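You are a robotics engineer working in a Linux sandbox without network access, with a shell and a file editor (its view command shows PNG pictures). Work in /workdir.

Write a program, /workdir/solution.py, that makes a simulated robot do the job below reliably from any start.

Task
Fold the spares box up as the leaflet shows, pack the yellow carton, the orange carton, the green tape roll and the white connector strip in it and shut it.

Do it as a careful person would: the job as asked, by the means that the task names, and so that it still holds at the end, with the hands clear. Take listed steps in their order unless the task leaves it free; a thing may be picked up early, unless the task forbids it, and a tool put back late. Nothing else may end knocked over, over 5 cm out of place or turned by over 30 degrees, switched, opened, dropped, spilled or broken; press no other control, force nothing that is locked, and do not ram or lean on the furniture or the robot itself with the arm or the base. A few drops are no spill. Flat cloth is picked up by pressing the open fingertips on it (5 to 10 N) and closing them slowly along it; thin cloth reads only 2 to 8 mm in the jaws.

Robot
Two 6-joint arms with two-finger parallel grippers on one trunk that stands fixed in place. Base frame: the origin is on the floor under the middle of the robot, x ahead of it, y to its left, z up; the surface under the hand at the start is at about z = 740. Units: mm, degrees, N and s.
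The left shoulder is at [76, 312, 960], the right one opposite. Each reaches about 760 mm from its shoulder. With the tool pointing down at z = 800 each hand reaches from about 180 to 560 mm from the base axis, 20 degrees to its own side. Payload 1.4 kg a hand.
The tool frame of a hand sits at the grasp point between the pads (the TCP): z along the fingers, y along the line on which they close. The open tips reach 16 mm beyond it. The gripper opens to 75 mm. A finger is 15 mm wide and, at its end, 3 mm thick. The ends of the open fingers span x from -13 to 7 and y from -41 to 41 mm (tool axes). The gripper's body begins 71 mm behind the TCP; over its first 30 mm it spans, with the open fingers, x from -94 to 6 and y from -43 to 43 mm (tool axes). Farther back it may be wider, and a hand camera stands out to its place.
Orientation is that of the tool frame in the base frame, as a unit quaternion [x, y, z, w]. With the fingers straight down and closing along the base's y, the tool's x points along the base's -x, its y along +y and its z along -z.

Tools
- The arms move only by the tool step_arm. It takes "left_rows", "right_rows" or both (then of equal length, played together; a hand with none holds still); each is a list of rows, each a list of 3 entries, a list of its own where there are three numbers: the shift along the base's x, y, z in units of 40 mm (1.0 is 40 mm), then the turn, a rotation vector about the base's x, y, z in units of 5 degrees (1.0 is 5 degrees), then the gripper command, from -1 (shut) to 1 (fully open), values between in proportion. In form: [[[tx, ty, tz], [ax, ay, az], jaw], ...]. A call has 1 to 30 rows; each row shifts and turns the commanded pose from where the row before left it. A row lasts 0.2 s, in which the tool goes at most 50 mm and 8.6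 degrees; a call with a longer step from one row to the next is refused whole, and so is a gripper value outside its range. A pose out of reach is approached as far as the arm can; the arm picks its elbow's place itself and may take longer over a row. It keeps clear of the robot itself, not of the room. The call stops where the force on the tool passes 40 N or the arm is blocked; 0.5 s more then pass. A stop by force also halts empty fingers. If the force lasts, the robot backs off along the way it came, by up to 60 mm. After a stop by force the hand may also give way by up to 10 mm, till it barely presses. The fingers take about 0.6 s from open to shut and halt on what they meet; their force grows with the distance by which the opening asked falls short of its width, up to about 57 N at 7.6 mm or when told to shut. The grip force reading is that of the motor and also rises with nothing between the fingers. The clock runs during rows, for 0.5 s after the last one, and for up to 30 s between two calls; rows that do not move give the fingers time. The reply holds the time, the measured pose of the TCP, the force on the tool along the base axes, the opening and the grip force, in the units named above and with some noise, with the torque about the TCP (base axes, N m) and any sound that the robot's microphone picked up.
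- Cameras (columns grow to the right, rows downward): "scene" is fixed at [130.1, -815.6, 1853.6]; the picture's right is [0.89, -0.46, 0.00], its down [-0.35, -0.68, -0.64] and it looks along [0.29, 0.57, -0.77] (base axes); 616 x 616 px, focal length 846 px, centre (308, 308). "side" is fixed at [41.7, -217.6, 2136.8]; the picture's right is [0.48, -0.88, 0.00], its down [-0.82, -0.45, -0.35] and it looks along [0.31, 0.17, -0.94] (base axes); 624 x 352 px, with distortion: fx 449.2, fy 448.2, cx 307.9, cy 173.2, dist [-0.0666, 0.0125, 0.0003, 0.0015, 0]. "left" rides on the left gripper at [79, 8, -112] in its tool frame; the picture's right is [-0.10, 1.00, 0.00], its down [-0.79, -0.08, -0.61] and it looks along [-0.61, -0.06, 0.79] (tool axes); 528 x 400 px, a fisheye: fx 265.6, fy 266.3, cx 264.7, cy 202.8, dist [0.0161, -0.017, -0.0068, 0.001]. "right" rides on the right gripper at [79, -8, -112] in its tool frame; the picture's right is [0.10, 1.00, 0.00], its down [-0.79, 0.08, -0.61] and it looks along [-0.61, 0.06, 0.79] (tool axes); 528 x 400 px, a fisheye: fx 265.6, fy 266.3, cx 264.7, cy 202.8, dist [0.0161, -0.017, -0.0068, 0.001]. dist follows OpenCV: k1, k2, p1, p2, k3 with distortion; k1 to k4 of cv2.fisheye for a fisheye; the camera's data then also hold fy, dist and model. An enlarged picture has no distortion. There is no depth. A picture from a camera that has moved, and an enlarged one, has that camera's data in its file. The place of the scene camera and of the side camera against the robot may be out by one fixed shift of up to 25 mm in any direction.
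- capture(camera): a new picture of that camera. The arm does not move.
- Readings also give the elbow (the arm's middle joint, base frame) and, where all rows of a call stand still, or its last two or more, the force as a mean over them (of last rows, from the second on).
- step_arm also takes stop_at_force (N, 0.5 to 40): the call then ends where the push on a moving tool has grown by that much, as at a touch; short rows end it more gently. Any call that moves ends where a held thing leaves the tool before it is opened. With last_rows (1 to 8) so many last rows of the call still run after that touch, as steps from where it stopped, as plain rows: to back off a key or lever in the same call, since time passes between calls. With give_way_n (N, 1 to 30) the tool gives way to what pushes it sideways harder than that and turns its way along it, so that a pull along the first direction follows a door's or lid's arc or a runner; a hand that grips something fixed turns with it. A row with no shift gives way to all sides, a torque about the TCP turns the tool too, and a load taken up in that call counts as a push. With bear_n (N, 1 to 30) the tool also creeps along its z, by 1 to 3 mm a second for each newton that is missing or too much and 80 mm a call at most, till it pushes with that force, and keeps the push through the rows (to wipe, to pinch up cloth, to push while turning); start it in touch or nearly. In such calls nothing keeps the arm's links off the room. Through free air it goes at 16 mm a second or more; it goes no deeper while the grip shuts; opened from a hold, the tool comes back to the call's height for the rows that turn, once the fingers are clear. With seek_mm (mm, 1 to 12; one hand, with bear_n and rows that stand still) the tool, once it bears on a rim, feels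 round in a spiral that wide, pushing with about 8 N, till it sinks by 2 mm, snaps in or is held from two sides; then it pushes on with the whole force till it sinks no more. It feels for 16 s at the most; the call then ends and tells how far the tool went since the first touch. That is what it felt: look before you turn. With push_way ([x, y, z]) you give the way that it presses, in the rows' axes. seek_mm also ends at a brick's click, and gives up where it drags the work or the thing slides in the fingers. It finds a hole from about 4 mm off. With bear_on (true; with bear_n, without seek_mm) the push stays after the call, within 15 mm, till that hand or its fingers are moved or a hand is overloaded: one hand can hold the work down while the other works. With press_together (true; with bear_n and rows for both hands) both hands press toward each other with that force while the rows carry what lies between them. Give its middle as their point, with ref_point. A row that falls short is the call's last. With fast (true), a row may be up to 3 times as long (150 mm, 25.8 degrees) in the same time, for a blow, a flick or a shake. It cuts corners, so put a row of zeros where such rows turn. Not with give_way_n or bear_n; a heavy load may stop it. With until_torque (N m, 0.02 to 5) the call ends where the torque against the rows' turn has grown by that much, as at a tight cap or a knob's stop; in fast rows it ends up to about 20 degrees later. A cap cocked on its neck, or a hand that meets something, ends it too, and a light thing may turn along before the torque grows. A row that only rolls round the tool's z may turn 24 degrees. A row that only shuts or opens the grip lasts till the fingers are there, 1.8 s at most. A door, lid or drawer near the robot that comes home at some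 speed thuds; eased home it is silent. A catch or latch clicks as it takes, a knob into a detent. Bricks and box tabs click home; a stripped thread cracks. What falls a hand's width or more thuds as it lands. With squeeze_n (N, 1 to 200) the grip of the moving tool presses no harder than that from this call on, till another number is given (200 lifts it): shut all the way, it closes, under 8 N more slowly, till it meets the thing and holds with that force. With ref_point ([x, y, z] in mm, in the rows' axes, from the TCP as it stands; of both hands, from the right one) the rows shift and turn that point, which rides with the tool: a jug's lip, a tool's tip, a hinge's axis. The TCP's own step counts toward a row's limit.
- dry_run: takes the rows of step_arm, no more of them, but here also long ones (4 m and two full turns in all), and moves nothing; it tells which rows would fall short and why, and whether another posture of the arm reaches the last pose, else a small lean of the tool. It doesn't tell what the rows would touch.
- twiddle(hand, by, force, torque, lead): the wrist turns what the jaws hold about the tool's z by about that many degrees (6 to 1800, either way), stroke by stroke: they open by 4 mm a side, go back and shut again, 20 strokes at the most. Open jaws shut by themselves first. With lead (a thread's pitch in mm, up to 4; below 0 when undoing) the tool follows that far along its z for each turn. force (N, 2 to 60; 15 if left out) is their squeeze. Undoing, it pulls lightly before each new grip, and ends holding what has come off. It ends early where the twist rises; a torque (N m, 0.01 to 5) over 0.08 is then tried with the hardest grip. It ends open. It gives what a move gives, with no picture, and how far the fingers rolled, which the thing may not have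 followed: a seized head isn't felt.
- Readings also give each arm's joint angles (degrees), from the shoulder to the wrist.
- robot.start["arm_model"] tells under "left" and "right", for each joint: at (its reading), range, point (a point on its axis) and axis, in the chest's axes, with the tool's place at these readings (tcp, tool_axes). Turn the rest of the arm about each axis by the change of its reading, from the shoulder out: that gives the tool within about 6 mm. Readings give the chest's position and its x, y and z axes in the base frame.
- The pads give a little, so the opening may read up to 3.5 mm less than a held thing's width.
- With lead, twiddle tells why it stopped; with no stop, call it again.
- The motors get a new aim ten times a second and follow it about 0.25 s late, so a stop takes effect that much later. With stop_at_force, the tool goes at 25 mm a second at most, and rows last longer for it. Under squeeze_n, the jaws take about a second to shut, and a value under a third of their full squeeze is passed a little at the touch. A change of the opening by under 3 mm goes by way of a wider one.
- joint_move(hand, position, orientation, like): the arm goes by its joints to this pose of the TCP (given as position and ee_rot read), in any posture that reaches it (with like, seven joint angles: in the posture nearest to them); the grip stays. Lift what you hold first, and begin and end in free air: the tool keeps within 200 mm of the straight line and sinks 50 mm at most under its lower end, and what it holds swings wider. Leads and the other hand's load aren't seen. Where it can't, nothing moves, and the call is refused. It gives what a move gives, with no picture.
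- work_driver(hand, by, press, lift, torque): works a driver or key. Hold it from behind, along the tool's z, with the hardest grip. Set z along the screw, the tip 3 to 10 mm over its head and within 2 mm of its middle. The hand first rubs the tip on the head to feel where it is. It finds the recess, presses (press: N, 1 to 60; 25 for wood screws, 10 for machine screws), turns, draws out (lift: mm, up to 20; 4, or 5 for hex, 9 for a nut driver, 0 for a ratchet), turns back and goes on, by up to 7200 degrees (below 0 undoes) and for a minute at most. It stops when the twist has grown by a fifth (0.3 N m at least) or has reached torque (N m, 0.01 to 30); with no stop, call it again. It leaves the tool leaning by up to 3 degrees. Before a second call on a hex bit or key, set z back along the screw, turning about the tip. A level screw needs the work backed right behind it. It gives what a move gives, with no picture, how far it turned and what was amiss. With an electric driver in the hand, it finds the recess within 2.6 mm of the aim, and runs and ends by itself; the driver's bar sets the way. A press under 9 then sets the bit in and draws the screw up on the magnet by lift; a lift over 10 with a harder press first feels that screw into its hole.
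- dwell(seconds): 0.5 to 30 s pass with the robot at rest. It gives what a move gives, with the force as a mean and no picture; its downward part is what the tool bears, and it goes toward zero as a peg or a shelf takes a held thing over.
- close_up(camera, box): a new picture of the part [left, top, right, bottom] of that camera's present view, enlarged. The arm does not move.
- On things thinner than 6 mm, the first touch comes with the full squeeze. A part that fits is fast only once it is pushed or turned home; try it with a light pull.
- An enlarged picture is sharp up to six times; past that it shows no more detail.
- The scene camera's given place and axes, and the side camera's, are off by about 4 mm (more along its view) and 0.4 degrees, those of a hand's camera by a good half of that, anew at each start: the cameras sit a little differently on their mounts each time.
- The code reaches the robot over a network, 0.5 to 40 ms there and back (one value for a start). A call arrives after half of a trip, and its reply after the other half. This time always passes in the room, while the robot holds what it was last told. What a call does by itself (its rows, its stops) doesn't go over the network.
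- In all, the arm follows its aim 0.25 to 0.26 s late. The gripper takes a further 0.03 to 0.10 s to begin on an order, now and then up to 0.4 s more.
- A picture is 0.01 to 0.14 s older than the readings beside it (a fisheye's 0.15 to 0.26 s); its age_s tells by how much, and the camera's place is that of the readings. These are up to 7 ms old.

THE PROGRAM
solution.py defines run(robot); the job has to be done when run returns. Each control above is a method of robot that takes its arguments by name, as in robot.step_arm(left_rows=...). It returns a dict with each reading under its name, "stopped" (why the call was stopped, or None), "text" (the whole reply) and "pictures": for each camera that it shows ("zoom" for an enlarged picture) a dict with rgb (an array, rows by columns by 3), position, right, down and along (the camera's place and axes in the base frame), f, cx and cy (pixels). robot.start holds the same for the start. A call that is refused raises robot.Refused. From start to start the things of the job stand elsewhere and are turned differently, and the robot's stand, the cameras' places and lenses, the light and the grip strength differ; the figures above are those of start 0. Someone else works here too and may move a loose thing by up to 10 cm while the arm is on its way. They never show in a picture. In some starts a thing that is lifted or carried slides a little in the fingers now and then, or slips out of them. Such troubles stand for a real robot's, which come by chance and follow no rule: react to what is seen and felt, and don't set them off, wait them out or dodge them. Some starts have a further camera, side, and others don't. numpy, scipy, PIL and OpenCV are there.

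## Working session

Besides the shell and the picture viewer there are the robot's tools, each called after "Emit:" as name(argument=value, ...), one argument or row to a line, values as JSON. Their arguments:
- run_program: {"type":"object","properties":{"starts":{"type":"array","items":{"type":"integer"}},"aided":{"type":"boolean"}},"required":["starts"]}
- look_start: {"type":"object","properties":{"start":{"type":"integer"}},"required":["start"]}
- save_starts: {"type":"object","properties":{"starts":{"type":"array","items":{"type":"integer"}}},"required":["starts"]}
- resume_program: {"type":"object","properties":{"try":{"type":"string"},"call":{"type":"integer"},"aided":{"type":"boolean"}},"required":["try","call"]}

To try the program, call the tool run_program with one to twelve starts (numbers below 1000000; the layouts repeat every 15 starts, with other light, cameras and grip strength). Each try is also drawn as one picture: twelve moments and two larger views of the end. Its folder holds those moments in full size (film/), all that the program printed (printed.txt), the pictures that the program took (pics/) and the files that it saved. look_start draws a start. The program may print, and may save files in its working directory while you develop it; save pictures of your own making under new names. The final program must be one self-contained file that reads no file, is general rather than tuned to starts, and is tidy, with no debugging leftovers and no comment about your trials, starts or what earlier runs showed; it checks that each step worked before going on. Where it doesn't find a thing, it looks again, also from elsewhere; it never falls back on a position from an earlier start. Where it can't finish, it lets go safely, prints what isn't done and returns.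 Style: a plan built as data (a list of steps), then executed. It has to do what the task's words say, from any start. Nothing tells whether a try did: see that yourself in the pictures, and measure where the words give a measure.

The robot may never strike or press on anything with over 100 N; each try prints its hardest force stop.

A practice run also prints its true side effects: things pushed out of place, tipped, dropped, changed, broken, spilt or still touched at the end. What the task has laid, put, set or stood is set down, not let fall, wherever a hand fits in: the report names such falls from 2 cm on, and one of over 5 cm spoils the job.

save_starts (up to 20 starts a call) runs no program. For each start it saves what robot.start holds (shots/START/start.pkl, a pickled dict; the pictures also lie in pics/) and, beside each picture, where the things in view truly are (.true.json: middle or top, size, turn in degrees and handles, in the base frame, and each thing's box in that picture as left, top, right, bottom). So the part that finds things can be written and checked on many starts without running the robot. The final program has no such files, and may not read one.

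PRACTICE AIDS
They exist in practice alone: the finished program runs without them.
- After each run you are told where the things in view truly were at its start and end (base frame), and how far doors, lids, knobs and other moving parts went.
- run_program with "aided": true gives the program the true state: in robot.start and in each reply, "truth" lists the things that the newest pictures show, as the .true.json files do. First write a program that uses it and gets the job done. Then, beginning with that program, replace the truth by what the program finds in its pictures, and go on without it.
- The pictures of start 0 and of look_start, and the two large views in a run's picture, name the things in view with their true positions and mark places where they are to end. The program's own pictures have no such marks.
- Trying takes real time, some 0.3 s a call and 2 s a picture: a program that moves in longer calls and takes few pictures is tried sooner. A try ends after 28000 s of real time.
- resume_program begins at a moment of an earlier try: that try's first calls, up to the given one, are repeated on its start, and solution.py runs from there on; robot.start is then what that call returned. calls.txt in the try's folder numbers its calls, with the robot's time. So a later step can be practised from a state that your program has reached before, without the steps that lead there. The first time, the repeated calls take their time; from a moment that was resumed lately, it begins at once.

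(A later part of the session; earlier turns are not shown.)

```bash
cd /workdir && wc -l src/*.py dev/*.py && cat src/10_base.py src/20_arm.py src/30_blank.py
```

```text
    74 src/10_base.py
    98 src/20_arm.py
   128 src/30_blank.py
   284 src/40_vision.py
   227 src/50_motion.py
   224 src/60_cell.py
   309 src/70_folds.py
    26 src/80_steps.py
     5 dev/build.py
    26 dev/col.py
    17 dev/ed.py
   125 dev/ex.py
    24 dev/exp_fold.py
    35 dev/exp_p1.py
    32 dev/exp_pinch.py
    15 dev/g.py
    26 dev/id.py
    15 dev/id2.py
    35 dev/kin.py
    15 dev/kin0.py
  1370 dev/main.py
    23 dev/mock.py
   159 dev/mot.py
    17 dev/ov.py
    25 dev/rect.py
    11 dev/sheet.py
    14 dev/t.py
    26 dev/t2.py
    21 dev/top.py
    82 dev/vis.py
    10 dev/vt.py
   111 dev/wrap.py
  3609 total
"""Fold the spares box, pack the four spares in it and shut it.

Lengths are in mm, angles in degrees, forces in N, all in the robot's base frame
unless a docstring says otherwise.
"""
import contextlib
import itertools
import math
import re
from collections import namedtuple

import cv2
import numpy as np
from scipy import ndimage
from scipy.spatial.distance import cdist


class Failed(Exception):
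    """A step cannot be carried out from the present state."""


# ---------------------------------------------------------------- geometry

TABLE = 740.0
UP = np.array([0.0, 0.0, 1.0])
DOWN = np.diag([-1.0, 1.0, -1.0])
RAD = math.pi / 180


def sin(angle):
    return math.sin(angle * RAD)


def cos(angle):
    return math.cos(angle * RAD)


def atan(y, x):
    return math.atan2(y, x) / RAD


def wrap(angle):
    return (angle + 180) % 360 - 180


def rx(angle):
    c, s = cos(angle), sin(angle)
    return np.array([[1, 0, 0], [0, c, -s], [0, s, c]])


def ry(angle):
    c, s = cos(angle), sin(angle)
    return np.array([[c, 0, s], [0, 1, 0], [-s, 0, c]])


def rz(angle):
    c, s = cos(angle), sin(angle)
    return np.array([[c, -s, 0], [s, c, 0], [0, 0, 1]])


def turn(vector):
    """Rotation matrix of a rotation vector."""
    return cv2.Rodrigues(np.asarray(vector, float) * RAD)[0]


def rotvec(matrix):
    """Rotation vector of a rotation matrix."""
    return cv2.Rodrigues(matrix)[0].ravel() / RAD


def length(vector):
    return float(np.linalg.norm(vector))


# ---------------------------------------------------------------- arm model

SIDE = {'left': 1, 'right': -1}
OTHER = {'left': 'right', 'right': 'left'}
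JOINT_LOW = np.array([-148.0, -88, 2, -88, 2, -118])
JOINT_HIGH = np.array([173.0, 118, 175, 88, 178, 118])
JOINT_FRICTION = np.array([0.4, 1.5, 0.95, 1.1, 1.05, 1.0])  # as lag behind the aim
JOINT_STIFFNESS = np.array([80.0, 80, 80, 10, 10, 10]) * RAD  # N m per degree
TIP = np.array([0.0, 0.0, 16.0])  # the fingertips in the tool frame
WRIST_TO_TIP = np.array([44.0, 0.0, 182.3])
UPPER_ARM, FOREARM = 264.0, 252.24
JAW_OPEN = 75.0

Chain = namedtuple('Chain', 'tip rot points axes wrist')


def forward(hand, q):
    """Fingertip pose, with a point on each joint's axis and that axis."""
    s = SIDE[hand]
    root = np.array([60.0, 300 * s, 960])
    swing = rz(-s * q[0])
    shoulder = root + 20 * swing[:, 0]
    elbow = shoulder + swing @ ry(q[1]) @ [0, 0, UPPER_ARM]
    pitch = elbow + swing @ ry(q[1] + q[2] - 90) @ [245, 0, 60]
    wrist = swing @ ry(q[1] + q[2] + q[3] - 180)
    centre = pitch - 74 * wrist[:, 2]
    rot = wrist @ rx(s * (q[4] - 90)) @ rz(s * q[5]) @ DOWN
    points = np.array([root, shoulder, elbow, pitch, centre, centre])
    axes = np.array([-s * UP, *[swing[:, 1]] * 3, s * wrist[:, 0], -s * rot[:, 2]])
    return Chain(centre + rot @ WRIST_TO_TIP, rot, points, axes, wrist)


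def inverse(hand, tip, rot):
    """Joint angles for a fingertip pose, and their least distance from any limit."""
    s = SIDE[hand]
    x, y, z = tip - rot @ WRIST_TO_TIP - (60, 300 * s, 960)
    azimuth = atan(y, x)
    m = rz(-azimuth) @ rot @ DOWN
    pitch = atan(m[0, 2], m[2, 2])
    lean = atan(-m[1, 2], math.hypot(m[1, 0], m[1, 1]))
    out = math.hypot(x, y) - 20 + 74 * sin(pitch)
    z += 74 * cos(pitch)
    bend = (out * out + z * z - UPPER_ARM ** 2 - FOREARM ** 2) / (2 * UPPER_ARM * FOREARM)
    bend = math.acos(min(1.0, max(-1.0, bend))) / RAD
    q2 = atan(out, z) - atan(FOREARM * sin(bend), UPPER_ARM + FOREARM * cos(bend))
    q3 = bend + 13.76
    q = np.array([-s * azimuth, q2, q3, pitch - q2 - q3 + 180, 90 + s * lean,
                  s * atan(m[1, 0], m[1, 1])])
    stretch = UPPER_ARM + FOREARM - math.hypot(out, z)
    return q, min(stretch, (q - JOINT_LOW).min(), (JOINT_HIGH - q).min())


def joint_torques(chain, point, force):
    """Torque (N m) about each joint of a force that acts at a point of the hand."""
    return (np.cross(point - chain.points, force) * chain.axes).sum(1) / 1000


def _row_of_balls(start, end, radius, count):
    return [[*p, radius] for p in np.linspace(start, end, count)]


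FINGER_BALLS = np.array(_row_of_balls((1, 2, -6), (1, 12, -78), 6, 5)
                        + _row_of_balls((-8, 2, -6), (-86, 12, -78), 6, 7))
HAND_BALLS = np.array(
    [[x, y, -96, 13] for x in (-82, -57, -31, -6) for y in (-31, 0, 31)]
    + _row_of_balls((-44, 0, -125), (-44, 0, -200), 31, 4)
    + _row_of_balls((0, 0, -140), (60, 0, -140), 9, 3) + [[88, 0, -139, 26]])
WRIST_BALLS = np.array([[65, 0, 0, 46], [25, 0, 50, 44], [0, 0, 74, 44]], float)


def hand_balls(tip, rot, gap):
    """Balls (x, y, z, radius) that fill the gripper and its camera."""
    finger = FINGER_BALLS + (0, gap / 2, 0, 0)
    balls = np.vstack([finger, finger * (1, -1, 1, 1), HAND_BALLS])
    balls[:, :3] = balls[:, :3] @ rot.T + tip
    return balls


def arm_balls(hand, q, gap):
    """Balls that fill the gripper, the wrist and the forearm."""
    chain = forward(hand, q)
    wrist = WRIST_BALLS.copy()
    wrist[:, :3] = wrist[:, :3] @ chain.wrist.T + chain.points[4]
    return np.vstack([hand_balls(chain.tip, chain.rot, gap), wrist,
                      _row_of_balls(chain.points[3], chain.points[2], 40, 6)])


def clearance(first, second):
    return (cdist(first[:, :3], second[:, :3]) - first[:, 3:] - second[:, 3]).min()


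def shelf_clearance(balls):
    """Distance from the shelf on which the arms stand."""
    ahead = np.maximum(balls[:, 0] - 172, 0)
    above = np.maximum(abs(balls[:, 2] - 845) - 30, 0)
    return (np.hypot(ahead, above) - balls[:, 3]).min()


# ---------------------------------------------------------------- the blank
# Box frame: the origin lies on the table under the middle of the base, u runs across the
# box, v from the front wall to the lid. A place is (x, y, direction of u).

CARD = 2.8
Panel = namedtuple('Panel', 'parent crease outward outline')


def _mirrored(outline):
    return [(-u, v) for u, v in reversed(outline)]


def _build_panels():
    panels = {}
    for name, parent, crease, outward, half in (
            ('base', None, 0, 1, [(86.5, -81.5), (86.5, 81.5)]),
            ('front wall', 'base', -81.5, -1, [(87.2, -130), (87.2, -81.5)]),
            ('wall top', 'front wall', -130, -1, [(83.7, -137), (83.7, -130)]),
            ('inner wall', 'wall top', -137, -1,
             [(29.8, -182.3), (32.5, -185.3), (62, -185.3), (64.8, -182.3), (80.3, -182.3),
              (83.5, -137)]),
            ('back wall', 'base', 81.5, 1, [(86.5, 81.5), (86.5, 129.7)]),
            ('lid', 'back wall', 129.7, 1, [(82.7, 129.7), (82.7, 283)]),
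            ('lid flap', 'lid', 283, 1, [(77, 283), (66, 322)])):
        panels[name] = Panel(parent, (0, crease), (0, outward), np.array(half + _mirrored(half)))
    for side, s in (('right ', 1), ('left ', -1)):
        for name, parent, (u, v), (du, dv), outline in (
                ('side', 'base', (86.5, 0), (1, 0),
                 [(86.5, -78.5), (134.5, -78.5), (134.5, 78.5), (86.5, 78.5)]),
                ('front ear', side + 'side', (111, -78.3), (0, -1),
                 [(89.3, -78.3), (89.3, -138), (122.3, -138), (132.2, -118.5), (132.2, -78.3)]),
                ('back ear', side + 'side', (111, 78.3), (0, 1),
                 [(89.7, 78.3), (132.6, 78.3), (132.6, 114.5), (122.5, 133.5), (89.7, 133.5)]),
                ('lid wing', 'lid', (81.5, 215), (1, 0),
                 [(81.5, 136), (90, 138), (96.5, 142.5), (102.5, 149), (111, 161), (122, 180),
                  (122, 262), (81.5, 276)])):
            panels[side + name] = Panel(parent, (s * u, v), (s * du, dv),
                                        np.array(outline if s > 0 else _mirrored(outline)))
    return panels


def _half_planes(outline):
    """Rows (a, b, c) with a u + b v + c <= 0 inside the outline's hull."""
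    hull = cv2.convexHull(outline.astype('f4'))[:, 0].astype(float)
    step = np.roll(hull, -1, 0) - hull
    normal = step[:, ::-1] * (1, -1) / np.linalg.norm(step, axis=1)[:, None]
    return np.c_[normal, -(normal * hull).sum(1)]


def _cut_edges(spacing=5):
    """Points on the cut edges: panel number, u, v and the edge's direction."""
    slot = [(29.3, -77.5), (29.3, -73), (65.5, -73), (65.5, -77.5)]
    rows = []
    for number, (name, panel) in enumerate(PANELS.items()):
        others = [p.outline.astype('f4') for p in PANELS.values() if p is not panel]
        slots = [np.array(slot), np.array(_mirrored(slot))] if name == 'base' else []
        for outline in [panel.outline] + slots:
            for start, end in zip(outline, np.roll(outline, -1, 0)):
                way = (end - start) / length(end - start)
                count = int(length(end - start) / spacing)
                for i in range(count):
                    point = start + (end - start) * (i + 0.5) / count
                    beside = (point[0] + way[1] / 2, point[1] - way[0] / 2)
                    if all(cv2.pointPolygonTest(other, beside, False) < 0 for other in others):
                        rows.append([number, *point, *way])
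    return np.array(rows)


def _hangs_on(name, ancestor):
    return name is not None and (name == ancestor or _hangs_on(PANELS[name].parent, ancestor))


PANELS = _build_panels()
NUMBER = {name: number for number, name in enumerate(PANELS)}
# The inner wall's angle is that of the two creases of the narrow wall top together.
CREASES = {name: [number - 1, number] if name == 'inner wall' else [number]
           for name, number in NUMBER.items()}
CARRIED = np.array([[_hangs_on(name, by) for by in PANELS] for name in PANELS])
BOUNDS = [_half_planes(panel.outline) for panel in PANELS.values()]
RIMS = [np.linspace(panel.outline, np.roll(panel.outline, -1, 0), 6, axis=1).reshape(-1, 2)
        for panel in PANELS.values()]
EDGES = _cut_edges()
EDGE_PANEL = EDGES[:, 0].astype(int)


def crease_axis(panel):
    return np.array([panel.outward[1], -panel.outward[0], 0.0])


def panel_frames(place, angles, lift=(0, 0, 0)):
    """For each panel the rotation and shift that take its flat (u, v, 0) into the room."""
    rots = [turn([lift[1], lift[2], 0]) @ rz(place[2])]
    shifts = [np.array([place[0], place[1], TABLE + CARD / 2 + lift[0]])]
    for panel, angle in list(zip(PANELS.values(), angles))[1:]:
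        rot, shift = rots[NUMBER[panel.parent]], shifts[NUMBER[panel.parent]]
        fold = turn(crease_axis(panel) * angle)
        crease = np.array([*panel.crease, 0.0])
        rots.append(rot @ fold)
        shifts.append(shift + rot @ (crease - fold @ crease))
    return np.array(rots), np.array(shifts)


def cast_rays(frames, eye, points, owner):
    """For each point whether another panel hides it, and whether one lies behind it."""
    hidden = np.zeros(len(points), bool)
    backed = np.zeros(len(points), bool)
    for number, (rot, shift, bounds) in enumerate(zip(*frames, BOUNDS)):
        start, rays = (eye - shift) @ rot, (points - eye) @ rot
        part = -start[2] / (rays[:, 2] + 1e-9)
        hits = start[:2] + rays[:, :2] * part[:, None]
        met = ((hits @ bounds[:, :2].T + bounds[:, 2]).max(1) < 1) & (owner != number)
        hidden |= met & (part > 0) & (part < 0.995)
        backed |= met & (part >= 0.995)
    return hidden, backed



def panel_clearance(frames, balls):
    """Least distance of the balls from each panel."""
    local = np.einsum('pbi,pij->pbj', balls[:, :3] - frames[1][:, None], frames[0])
    beside = np.array([(points[:, :2] @ bounds[:, :2].T + bounds[:, 2]).max(1)
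                       for points, bounds in zip(local, BOUNDS)])
    return (np.hypot(np.maximum(beside, 0), local[:, :, 2]) - balls[:, 3]).min(1) - CARD / 2


def rim_points(frames):
    return [rim @ rot[:, :2].T + shift for rim, rot, shift in zip(RIMS, *frames)]
```

```bash
cd /workdir && cat src/40_vision.py src/50_motion.py
```

```text
# ---------------------------------------------------------------- pictures

class View:
    """A hand camera's picture with the colour maps that the fits work on."""

    def __init__(self, picture, hand, motors, way):
        self.hand, self.motors, self.way = hand, motors.copy(), way.copy()
        self.focal = np.array([picture['f'], picture['fy']])
        self.centre = np.array([picture['cx'], picture['cy']])
        self.lens = np.array([*picture['dist'][::-1], 1.0])
        chain = forward(hand, motors)
        axes = np.array([picture['right'], picture['down'], picture['along']], float).T
        self.mount = chain.rot.T @ axes, chain.rot.T @ (picture['position'] - chain.tip)
        self.rot, self.eye = axes, np.array(picture['position'], float)

        rgb = picture['rgb'].astype('f4')
        red, green, blue = cv2.split(cv2.GaussianBlur(rgb, (0, 0), 0.7) + 2)
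        self.light = green
        self.warm, self.blue = np.log(red / green), np.log(blue / green)
        self.card = (abs(self.warm - 0.23) < 0.14) & (abs(self.blue + 0.38) < 0.19)
        self.mat = (abs(self.warm + 0.2) < 0.13) & (abs(self.blue + 0.2) < 0.13)
        self.brown = 2.5 * red - 1.5 * green
        grey = (abs(self.warm - 0.02) < 0.09) & (self.blue > -0.16) | (green < 14)
        grey = cv2.morphologyEx(grey.astype('u1'), cv2.MORPH_OPEN, np.ones((7, 7), 'u1'))
        self.clear = (cv2.dilate(grey, np.ones((9, 9), 'u1')) == 0).astype('f4')

    def project(self, points):
        x, y, z = np.moveaxis((points - self.eye) @ self.rot, -1, 0)
        across = np.hypot(x, y) + 1e-9
        angle = np.minimum(np.arctan2(across, z), 1.5)
        scale = angle * np.polyval(self.lens, angle * angle) / across
        return np.stack([x * scale, y * scale], -1) * self.focal + self.centre

    @staticmethod
    def sample(image, pixels):
        pixels = pixels.astype('f4')
        return cv2.remap(image.astype('f4', copy=False), pixels, None, cv2.INTER_LINEAR)

    def edge_strength(self, pixels, normals, reach):
        """How much each half-pixel step along each normal looks like the end of a card face."""
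        steps = np.arange(-reach - 3, reach + 3.1, 0.5)
        line = pixels[:, None] + normals[:, None] * steps[:, None]
        brown, card, clear = (self.sample(m, line) for m in (self.brown, self.card, self.clear))
        drop = (brown[:, 4:-8] - brown[:, 8:-4]) / (abs(brown[:, 1:-11]) + 25)
        return np.maximum(drop, 0) * card[:, 1:-11] * (clear[:, 12:] > 0.99)


Outline = namedtuple('Outline', 'panel points pixels normals')


class Belief:
    """Kalman estimate of the blank's place and folds and of the errors of both arms."""

    PLACE, LIFT, ANGLES = slice(0, 3), slice(3, 6), slice(6, 6 + len(PANELS))
    # Rows: joint zero, passing joint error, joint play, sag per N m, camera mount.
    ARM_MEAN = [[0] * 6, [0] * 6, [0.17, 0.12, 0.03, 0.5, 0.45, 0.95],
                [0, 0, 0, 0.9, 0.2, 0.1], [0, 0, 1, 0, 0, 0]]
    ARM_SPREAD = [[0.8, 1.5, 1.5, 2, 2, 2.5], [0.1, 0.15, 0.15, 0.35, 0.35, 0.4],
                  [0.06, 0.06, 0.04, 0.2, 0.15, 0.25], [0.01, 0.08, 0.12, 0.4, 0.3, 0.2],
                  [1.5, 1.5, 2.5, 0.3, 0.3, 0.3]]
    FIRST = {'left': ANGLES.stop, 'right': ANGLES.stop + 30}

    def __init__(self):
        mean, spread = np.ravel(self.ARM_MEAN), np.ravel(self.ARM_SPREAD)
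        self.x = np.r_[np.zeros(self.ANGLES.stop), mean, mean]
        self.cov = np.diag(np.r_[15, 15, 4, 0.2, 0.1, 0.1, [0.3] * len(PANELS), spread, spread] ** 2)
        self.seen_at = {hand: np.zeros(6) for hand in SIDE}
        self.heeded = np.ones(len(PANELS), bool)

    @property
    def place(self):
        return self.x[self.PLACE].copy()

    @property
    def angles(self):
        return self.x[self.ANGLES].copy()

    def angle(self, name):
        return self.x[self.ANGLES][CREASES[name]].sum()

    def doubt(self, name):
        return math.sqrt(np.diag(self.cov)[self.ANGLES][NUMBER[name]])

    def frames(self):
        return panel_frames(self.place, self.angles, self.x[self.LIFT])

    def _reset(self, index, value, spread):
        self.x[index] = value
        self.cov[index, :] = self.cov[:, index] = 0
        self.cov[index, index] = spread ** 2

    def expect_place(self, place, spread):
        for index, scale in enumerate((1, 1, 0.35)):
            self._reset(index, place[index], spread * scale)
        for index, small in zip(range(3, 6), (0.3, 0.2, 0.2)):
            self._reset(index, 0, small)

    def expect_angle(self, name, angle, spread):
        for number in CREASES[name]:
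            self._reset(self.ANGLES.start + number, angle / len(CREASES[name]), spread)

    def _arm(self, hand):
        return self.x[self.FIRST[hand]:][:30].reshape(5, 6)

    @staticmethod
    def _weight(chain):
        return joint_torques(chain, chain.tip + chain.rot @ (-35, 0, -146), -10 * UP)

    def joint_error(self, hand, chain, way):
        """True joint angles less the motors' readings."""
        zero, passing, play, sag, _ = self._arm(hand)
        return zero + passing - play * way + sag * self._weight(chain)

    def aim(self, view):
        """Give the view its true camera pose."""
        error = self.joint_error(view.hand, forward(view.hand, view.motors), view.way)
        chain = forward(view.hand, view.motors + error)
        mount = self._arm(view.hand)[4]
        view.rot = chain.rot @ turn(mount[3:]) @ view.mount[0]
        view.eye = chain.tip + chain.rot @ (view.mount[1] + mount[:3])
        return chain

    def forget_posture(self, view):
        """The passing joint errors fade as the arm moves on."""
        keep = math.exp(-abs(view.motors - self.seen_at[view.hand]).max() / 25 - 0.05)
        self.seen_at[view.hand] = view.motors
        index = self.FIRST[view.hand] + np.arange(6, 12)
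        self.x[index] *= keep
        self.cov[index, :] *= keep
        self.cov[:, index] *= keep
        self.cov[index, index] += (1 - keep ** 2) * np.square(self.ARM_SPREAD[1])

    def outline(self, view):
        """The edge points that should show as the end of a bright card face."""
        rots, shifts = frames = self.frames()
        rot = rots[EDGE_PANEL]
        points = np.einsum('nij,nj->ni', rot[:, :, :2], EDGES[:, 1:3]) + shifts[EDGE_PANEL]
        along = np.einsum('nij,nj->ni', rot[:, :, :2], EDGES[:, 3:5])
        outward = np.cross(along, rot[:, :, 2])
        face = rot[:, :, 2] * np.sign(((view.eye - points) * rot[:, :, 2]).sum(1))[:, None]
        points = points + face * CARD / 2
        pixels, ahead, beyond, behind = view.project(
            np.array([points, points + along, points + outward, points - face * CARD]))
        normals = (ahead - pixels)[:, ::-1] * (1, -1)
        normals /= np.linalg.norm(normals, axis=1)[:, None] + 1e-9
        breadth = ((beyond - pixels) * normals).sum(1)
        normals *= np.sign(breadth)[:, None]
        cut = ((behind - pixels) * normals).sum(1)
        hidden, backed = cast_rays(frames, view.eye, points - outward, EDGE_PANEL)
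        shown = (~hidden & (~backed | (cut > 0.8)) & (abs(breadth) > 0.12) & self.heeded[EDGE_PANEL]
                 & (view.sample(view.clear, pixels[None])[0] > 0.5))
        return Outline(EDGE_PANEL[shown], points[shown], pixels[shown], normals[shown])

    def _slopes(self, view, chain, outline):
        """How far each outline point moves along its normal for a unit of each unknown."""
        moved = view.project(outline.points + 0.1 * np.eye(3)[:, None])
        pull = ((moved - outline.pixels) * outline.normals).sum(2).T / 0.1

        def about(axes, points):
            axes = np.asarray(axes) * RAD
            return np.cross(outline.points, pull) @ axes.T + pull @ np.cross(points, axes).T

        rots, shifts = self.frames()
        slopes = np.zeros((len(pull), len(self.x)))
        slopes[:, [0, 1, 3]] = pull
        slopes[:, [4, 5, 2]] = about(np.eye(3), shifts[0])
        axes = [rot @ crease_axis(panel) for rot, panel in zip(rots, PANELS.values())]
        creases = shifts + [rot[:, :2] @ panel.crease for rot, panel in zip(rots, PANELS.values())]
        slopes[:, self.ANGLES] = about(axes, creases) * CARRIED[outline.panel]
        slopes[:, self.ANGLES.start] = 0
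        joints = about(chain.axes, chain.points)
        first = self.FIRST[view.hand]
        slopes[:, first:first + 30] = -np.hstack(
            [joints, joints, -joints * view.way, joints * self._weight(chain),
             pull @ chain.rot, about(chain.rot.T, view.eye)])
        return slopes

    def _search(self, view, prior, reach=45):
        """Move to the best of many random guesses, so that the fit starts near the truth."""
        chain, outline = self.aim(view), self.outline(view)
        if len(outline.panel) < 20:
            return
        root = np.linalg.cholesky(self.cov)
        left, size, right = np.linalg.svd(self._slopes(view, chain, outline) @ root, False)
        modes = max(1, int((size > 0.8 * math.sqrt(len(left))).sum()))
        shapes, right = (left * size)[:, :modes], right[:modes]
        start = right @ np.linalg.solve(root, self.x - prior)
        strength = np.minimum(view.edge_strength(outline.pixels, outline.normals, reach) / 0.2, 1)
        random, rows = np.random.default_rng(0), np.arange(len(left))
        best = np.zeros((1, modes))
        for scatter, blur in ((1.3, 13), (0.6, 9), (0.3, 7), (0.15, 5), (0.07, 3)):
            near = ndimage.uniform_filter1d(ndimage.maximum_filter1d(strength ** 2, blur), blur)
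            guesses = best[random.integers(len(best), size=1200)]
            guesses = np.vstack([best, guesses + scatter * random.normal(size=guesses.shape)])
            columns = np.clip(np.rint(2 * (guesses @ shapes.T + reach)), 0, 4 * reach).astype(int)
            score = near[rows, columns].sum(1) - 0.7 * ((guesses + start) ** 2).sum(1)
            best = guesses[np.argsort(-score)[:25]]
        self.x = self.x + root @ right.T @ best[0]

    def _refine(self, view, prior):
        """Fit to the nearest edges; gives the information matrix after the picture."""
        known = total = np.linalg.inv(self.cov)
        for reach in (8, 5, 3, 2):
            chain, outline = self.aim(view), self.outline(view)
            if len(outline.panel) < 20:
                break
            strength = view.edge_strength(outline.pixels, outline.normals, reach)
            steps, rows = np.arange(-reach, reach + 0.1, 0.5), np.arange(len(strength))
            peak = (strength * np.exp(-0.5 * (steps / reach) ** 2))[:, 1:-1].argmax(1) + 1
            before, top, after = (strength[rows, peak + k] for k in (-1, 0, 1))
            offset = steps[peak] + np.clip((after - before) / (2 * top - before - after + 1e-6), -1, 1) / 4
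            slopes, offset = self._slopes(view, chain, outline)[top > 0.08], offset[top > 0.08]
            change = np.zeros(len(self.x))
            for scale in np.geomspace(reach, max(0.8, reach / 4), 5):
                weight = (1 + ((offset - slopes @ change) / scale) ** 2) ** -2 / (2 * max(scale, 1)) ** 2
                total = known + slopes.T * weight @ slopes
                change = np.linalg.solve(total, slopes.T * weight @ offset - known @ (self.x - prior))
            self.x = self.x + change
        return total

    def support(self, view):
        """For each panel, how many of its edge points are found, and how many should be."""
        self.aim(view)
        outline = self.outline(view)
        if not len(outline.panel):
            return np.zeros((2, len(PANELS)))
        found = view.edge_strength(outline.pixels, outline.normals, 1).max(1) > 0.09
        return np.array([np.bincount(outline.panel, w, len(PANELS)) for w in (found, None)])

    def _misfit(self, view):
        """How many pixels show the mat where card should be, or card where none should be."""
        drawn = np.zeros(view.card.shape, 'u1')
        for rim in rim_points(self.frames()):
            cv2.fillPoly(drawn, [np.rint(view.project(rim)).astype('i4')], 1)
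        return np.count_nonzero(np.where(drawn, view.mat, view.card))

    def _score(self, view):
        found, due = self.support(view).sum(1)
        return found - 0.35 * due

    def _fit(self, view, prior):
        """The better of two searches, each refined."""
        fits = []
        for _ in range(2):
            self._search(view, prior)
            information = self._refine(view, prior)
            fits.append((self._score(view), self.x.copy(), information))
            _, best, information = max(fits, key=lambda fit: fit[0])
            self.x = best.copy()
        return information

    def _scan(self, view, name, expected):
        """Try a fold at all the angles that it can have."""
        scores = {}
        for angle in np.arange(-6, 200 if name == 'inner wall' else 136, 2.0):
            self.expect_angle(name, angle, 4)
            scores[angle] = (self._score(view) - 0.004 * self._misfit(view)
                             - 0.05 * abs(angle - expected))
        self.expect_angle(name, max(scores, key=scores.get), 4)

    def update(self, view, loose=()):
        """Take a picture in, with the loose folds at any angle. False if it doesn't match."""
        self.forget_posture(view)
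        before, cov = self.x.copy(), self.cov.copy()
        prior = before.copy()
        if loose:
            expected = {name: self.angle(name) for name in loose}
            self.heeded = ~CARRIED[:, [CREASES[name][0] for name in loose]].any(1)
            self._fit(view, prior)
            self.heeded[:] = True
            for name in list(loose) * min(2, len(loose)):
                self._scan(view, name, expected[name])
                prior[self.ANGLES][CREASES[name]] = self.angles[CREASES[name]]
        information = self._fit(view, prior)
        found, due = self.support(view).sum(1)
        matched = found >= 30 and found >= 0.5 * due
        if matched:
            cov = np.linalg.inv(information)
            self.cov = (cov + cov.T) / 2
        else:
            self.x, self.cov = before, cov
        self.aim(view)
        return matched

# ---------------------------------------------------------------- moving the arms

# A true fingertip pose with the jaws' gap, the force to press with, and the point at which
# that force acts, from the middle of the fingertips in the tool's axes.
Pose = namedtuple('Pose', 'tip rot gap force lever', defaults=(np.zeros(3), np.zeros(3)))
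Row = namedtuple('Row', 'entries aim gap number')
AIM_LOW, AIM_HIGH = JOINT_LOW + (0.5, 0.5, 16, 0.5, 0.5, 0.5), JOINT_HIGH - 0.5
LEAST_JAW_STEP = 3.05


def between(first, second, part):
    rot = turn(rotvec(second.rot @ first.rot.T) * part) @ first.rot
    return Pose(*(a + (b - a) * part for a, b in zip(first, second)))._replace(rot=rot)


def placed(pose, place):
    """A pose of the box frame in the base frame."""
    rot = rz(place[2])
    return Pose(rot @ pose.tip + (place[0], place[1], TABLE), rot @ pose.rot, pose.gap,
                rot @ pose.force, pose.lever)


def pose_balls(hand, pose):
    return arm_balls(hand, inverse(hand, pose.tip, pose.rot)[0], pose.gap)


def bearing(hand, point):
    """Direction in which a point lies from the arm's first joint."""
    return atan(point[1] - 300 * SIDE[hand], point[0] - 60)


def raised(hand, pose, height):
    """The pose at least so high over the table, leaning out as far as the arm needs."""
    tip = np.array([*pose.tip[:2], max(pose.tip[2], TABLE + height)])
    axis = rz(bearing(hand, tip))[:, 1]
    for lean in sorted(range(-60, 41, 4), key=abs):
        rot = turn(axis * lean) @ pose.rot
        q, margin = inverse(hand, tip, rot)
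        if margin > 5 and shelf_clearance(arm_balls(hand, q, pose.gap)) > 8:
            return Pose(tip, rot, pose.gap)
    raise Failed(f'the {hand} hand cannot rise over {tip.round()}')


class Arm:
    """Drives one soft arm along true poses, making up for its errors and its friction."""

    def __init__(self, cell, hand, reply):
        self.cell, self.hand = cell, hand
        self.way = np.zeros(6)
        self.read(reply)
        self.restart(self.gap)

    def read(self, reply):
        rounded = np.delete(reply[f'{self.hand}_joint angles'], 2)
        rot = forward(self.hand, rounded).rot
        self.motors = inverse(self.hand, reply[f'{self.hand}_position'] + rot @ TIP, rot)[0]
        self.gap = reply[f'{self.hand}_finger_gap']

    def restart(self, gap):
        """After a stop the robot aims at the pose that it has got to."""
        self.aim, self.last_turn = self.motors.copy(), self.motors.copy()
        self.trim, self.asked_gap = np.zeros(6), gap
        self.goal = self.pose()._replace(gap=gap)

    def resume(self):
        """A stop of the other hand ends this hand's push too, so take it up again."""
        goal = self.goal
        self.restart(self.asked_gap)
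        if goal.force.any():
            self.move(goal)

    def joints(self):
        chain = forward(self.hand, self.motors)
        return self.motors + self.cell.belief.joint_error(self.hand, chain, self.way)

    def pose(self):
        return Pose(*forward(self.hand, self.joints())[:2], self.gap)

    def balls(self):
        return arm_balls(self.hand, self.joints(), self.gap)

    def _aim_for(self, pose):
        """Motor aim that brings the hand to the pose, coming from the pose before."""
        q, margin = inverse(self.hand, pose.tip, pose.rot)
        if margin < -1:
            raise Failed(f'{pose.tip.round()} is out of the {self.hand} hand\'s reach')
        chain, error = forward(self.hand, q), self.cell.belief.joint_error
        step = q - error(self.hand, chain, 0) - self.last_turn
        step[abs(step) < 0.12] = 0
        self.trim *= np.exp(-abs(step) / 3) * (step * self.way >= 0)
        self.way = np.where(step != 0, np.sign(step), self.way)
        self.last_turn += step
        load = joint_torques(chain, pose.tip + pose.rot @ pose.lever, pose.force)
        return (q - error(self.hand, chain, self.way) + self.way * JOINT_FRICTION + self.trim
                + load / JOINT_STIFFNESS)

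    def _rows(self, aims):
        """Rows that lead through (motor aim, gap) pairs, each with where it leaves the arm."""
        before, asked = self.aim, self.asked_gap
        for number, (aim, gap) in enumerate(aims + aims[-1:]):
            aim = np.clip(aim, AIM_LOW, AIM_HIGH)
            if abs(gap - asked) > LEAST_JAW_STEP or gap in (0, JAW_OPEN):
                asked = gap
            start, end = forward(self.hand, before), forward(self.hand, aim)
            count = 1 + int(max(length(end.tip - start.tip) / 44,
                                length(rotvec(end.rot @ start.rot.T)) / 8))
            for q in np.linspace(before, aim, count + 1)[1:]:
                end = forward(self.hand, q)
                shift = end.tip - start.tip - (end.rot - start.rot) @ TIP
                entries = [(shift / 40).tolist(), (rotvec(end.rot @ start.rot.T) / 5).tolist(),
                           float(np.clip(2 * asked / JAW_OPEN - 1, -1, 1))]
                yield Row(entries, q, asked, min(number, len(aims) - 1))
                start = end
            before = aim

    def _play(self, aims, options):
        """Send (motor aim, gap) pairs to the robot. Gives how many were done before any stop."""
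        rows = list(self._rows(aims))
        while rows:
            sent = [row.entries for row in rows[:30]]
            reply = self.cell.call('step_arm', **{f'{self.hand}_rows': sent}, **options)
            cut = (re.search(r'row (\d+)', reply['stopped'] or '')
                   or re.search(r'as the arm can: row (\d+)', reply['text']))
            count = min(int(cut[1]), len(sent)) if cut else len(sent)
            _, self.aim, self.asked_gap, done = rows[count - 1]
            if reply['stopped']:
                self.restart(self.asked_gap)
                self.cell.arms[OTHER[self.hand]].resume()
                return done
            rows = rows[count:]
        return len(aims)

    def _steps(self, poses, speed, spin):
        """The way from the present goal through the poses, one pose for each row."""
        steps = []
        for start, pose in zip((self.goal, *poses), poses):
            seconds = max(length(pose.tip - start.tip) / speed,
                          length(rotvec(pose.rot @ start.rot.T)) / spin,
                          length(pose.force - start.force) / 25)
            count = max(1, math.ceil(seconds / 0.2 - 1e-6))
            steps += [between(start, pose, i / count) for i in range(1, count)] + [pose]
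        return steps

    def move(self, *poses, speed=120, spin=30, jolts=0, **options):
        """Go through the poses on straight lines, going on after so many stops at most.

        The robot takes a wrist that bends far within one call for a blocked arm, so the load
        is raised over several calls. Gives False if the robot stopped short of the last pose.
        """
        while poses and jolts >= 0:
            poses = self._steps(poses, speed, spin)
            bends = [np.cross(pose.force, pose.rot[:, 2]) for pose in (self.goal, *poses)]
            count = next((i for i in range(1, len(poses)) if length(bends[i + 1] - bends[0]) > 5),
                         len(poses))
            aims = [(self._aim_for(pose), pose.gap) for pose in poses[:count]]
            self.goal = poses[count - 1]
            done = self._play(aims, options)
            jolts -= done < count
            poses = poses[done:]
        return not poses

    def work(self, *poses, **options):
        """Move in touch with something, where a short jolt may stop the robot."""
        if not self.move(*poses, jolts=5, **options):
            raise Failed(f'the {self.hand} hand met too much force')

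    def shortfall(self):
        """The force that would bring the point that presses onto its goal."""
        chain = forward(self.hand, self.joints())
        point, goal = (p.tip + p.rot @ self.goal.lever for p in (chain, self.goal))
        levers = np.cross(chain.axes, point - chain.points)
        return np.linalg.solve(levers.T / JOINT_STIFFNESS @ levers * RAD / 1000, goal - point)

    def drive(self, *poses, most, **options):
        """Go through the poses one by one, adding the force that it takes to keep to them."""
        added = self.goal.force - poses[0].force
        for pose in poses:
            self.work(pose._replace(force=pose.force + added), **options)
            added = added + 0.7 * self.shortfall()
            added *= min(1, most / (length(added) + 1e-9))

    def settle(self, tolerance=1.2):
        """Creep onto the goal in free air."""
        for _ in range(3):
            if length(self.pose().tip - self.goal.tip) < tolerance:
                return
            miss = inverse(self.hand, self.goal.tip, self.goal.rot)[0] - self.joints()
            miss[abs(miss) < (0.08, 0.08, 0.1, 0.15, 0.2, 0.5)] = 0
            aim, way = self.aim, self.way
            self._aim_for(self.goal)
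            self.way = np.where(miss != 0, np.sign(miss), way)
            self.trim = np.zeros(6)
            plain = self._aim_for(self.goal)
            self.trim = np.where(self.way == way, aim + miss - plain, -0.15 * self.way * JOINT_FRICTION)
            self._play([(plain + self.trim, self.goal.gap)] * 2, {})

    def route(self, pose, height):
        """Poses that lead over everything on the table to the given one."""
        start, end = raised(self.hand, self.goal, height), raised(self.hand, pose, height)
        for stops in ([start, end], [start, self.rest_pose(), end]):
            path, clear = [start], True
            for first, second in zip(stops, stops[1:]):
                q0, q1 = (inverse(self.hand, p.tip, p.rot)[0] for p in (first, second))
                for q in np.linspace(q0, q1, 2 + int(abs(q1 - q0).max() / 6))[1:]:
                    path.append(raised(self.hand, Pose(*forward(self.hand, q)[:2], pose.gap), height))
                    clear = clear and self.cell.room_for(self.hand, path[-1])
            if clear:
                return path + [pose]
        raise Failed(f'no clear way for the {self.hand} hand')

    def travel(self, pose, height=0):
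        path = self.route(pose, max(height, self.cell.safe_height()))
        if not self.move(*path, speed=200, spin=38):
            raise Failed(f'the {self.hand} hand was stopped on its way')
        true_aim = self.motors + self.way * JOINT_FRICTION
        if abs(true_aim - self.aim).max() > 2:
            self.aim = true_aim
            self.move(pose)

    def rest_pose(self):
        return Pose(np.array([300.0, 340 * SIDE[self.hand], 950]), DOWN, self.goal.gap)

    def park(self):
        if length(self.goal.tip - self.rest_pose().tip) > 5:
            self.travel(self.rest_pose())
```

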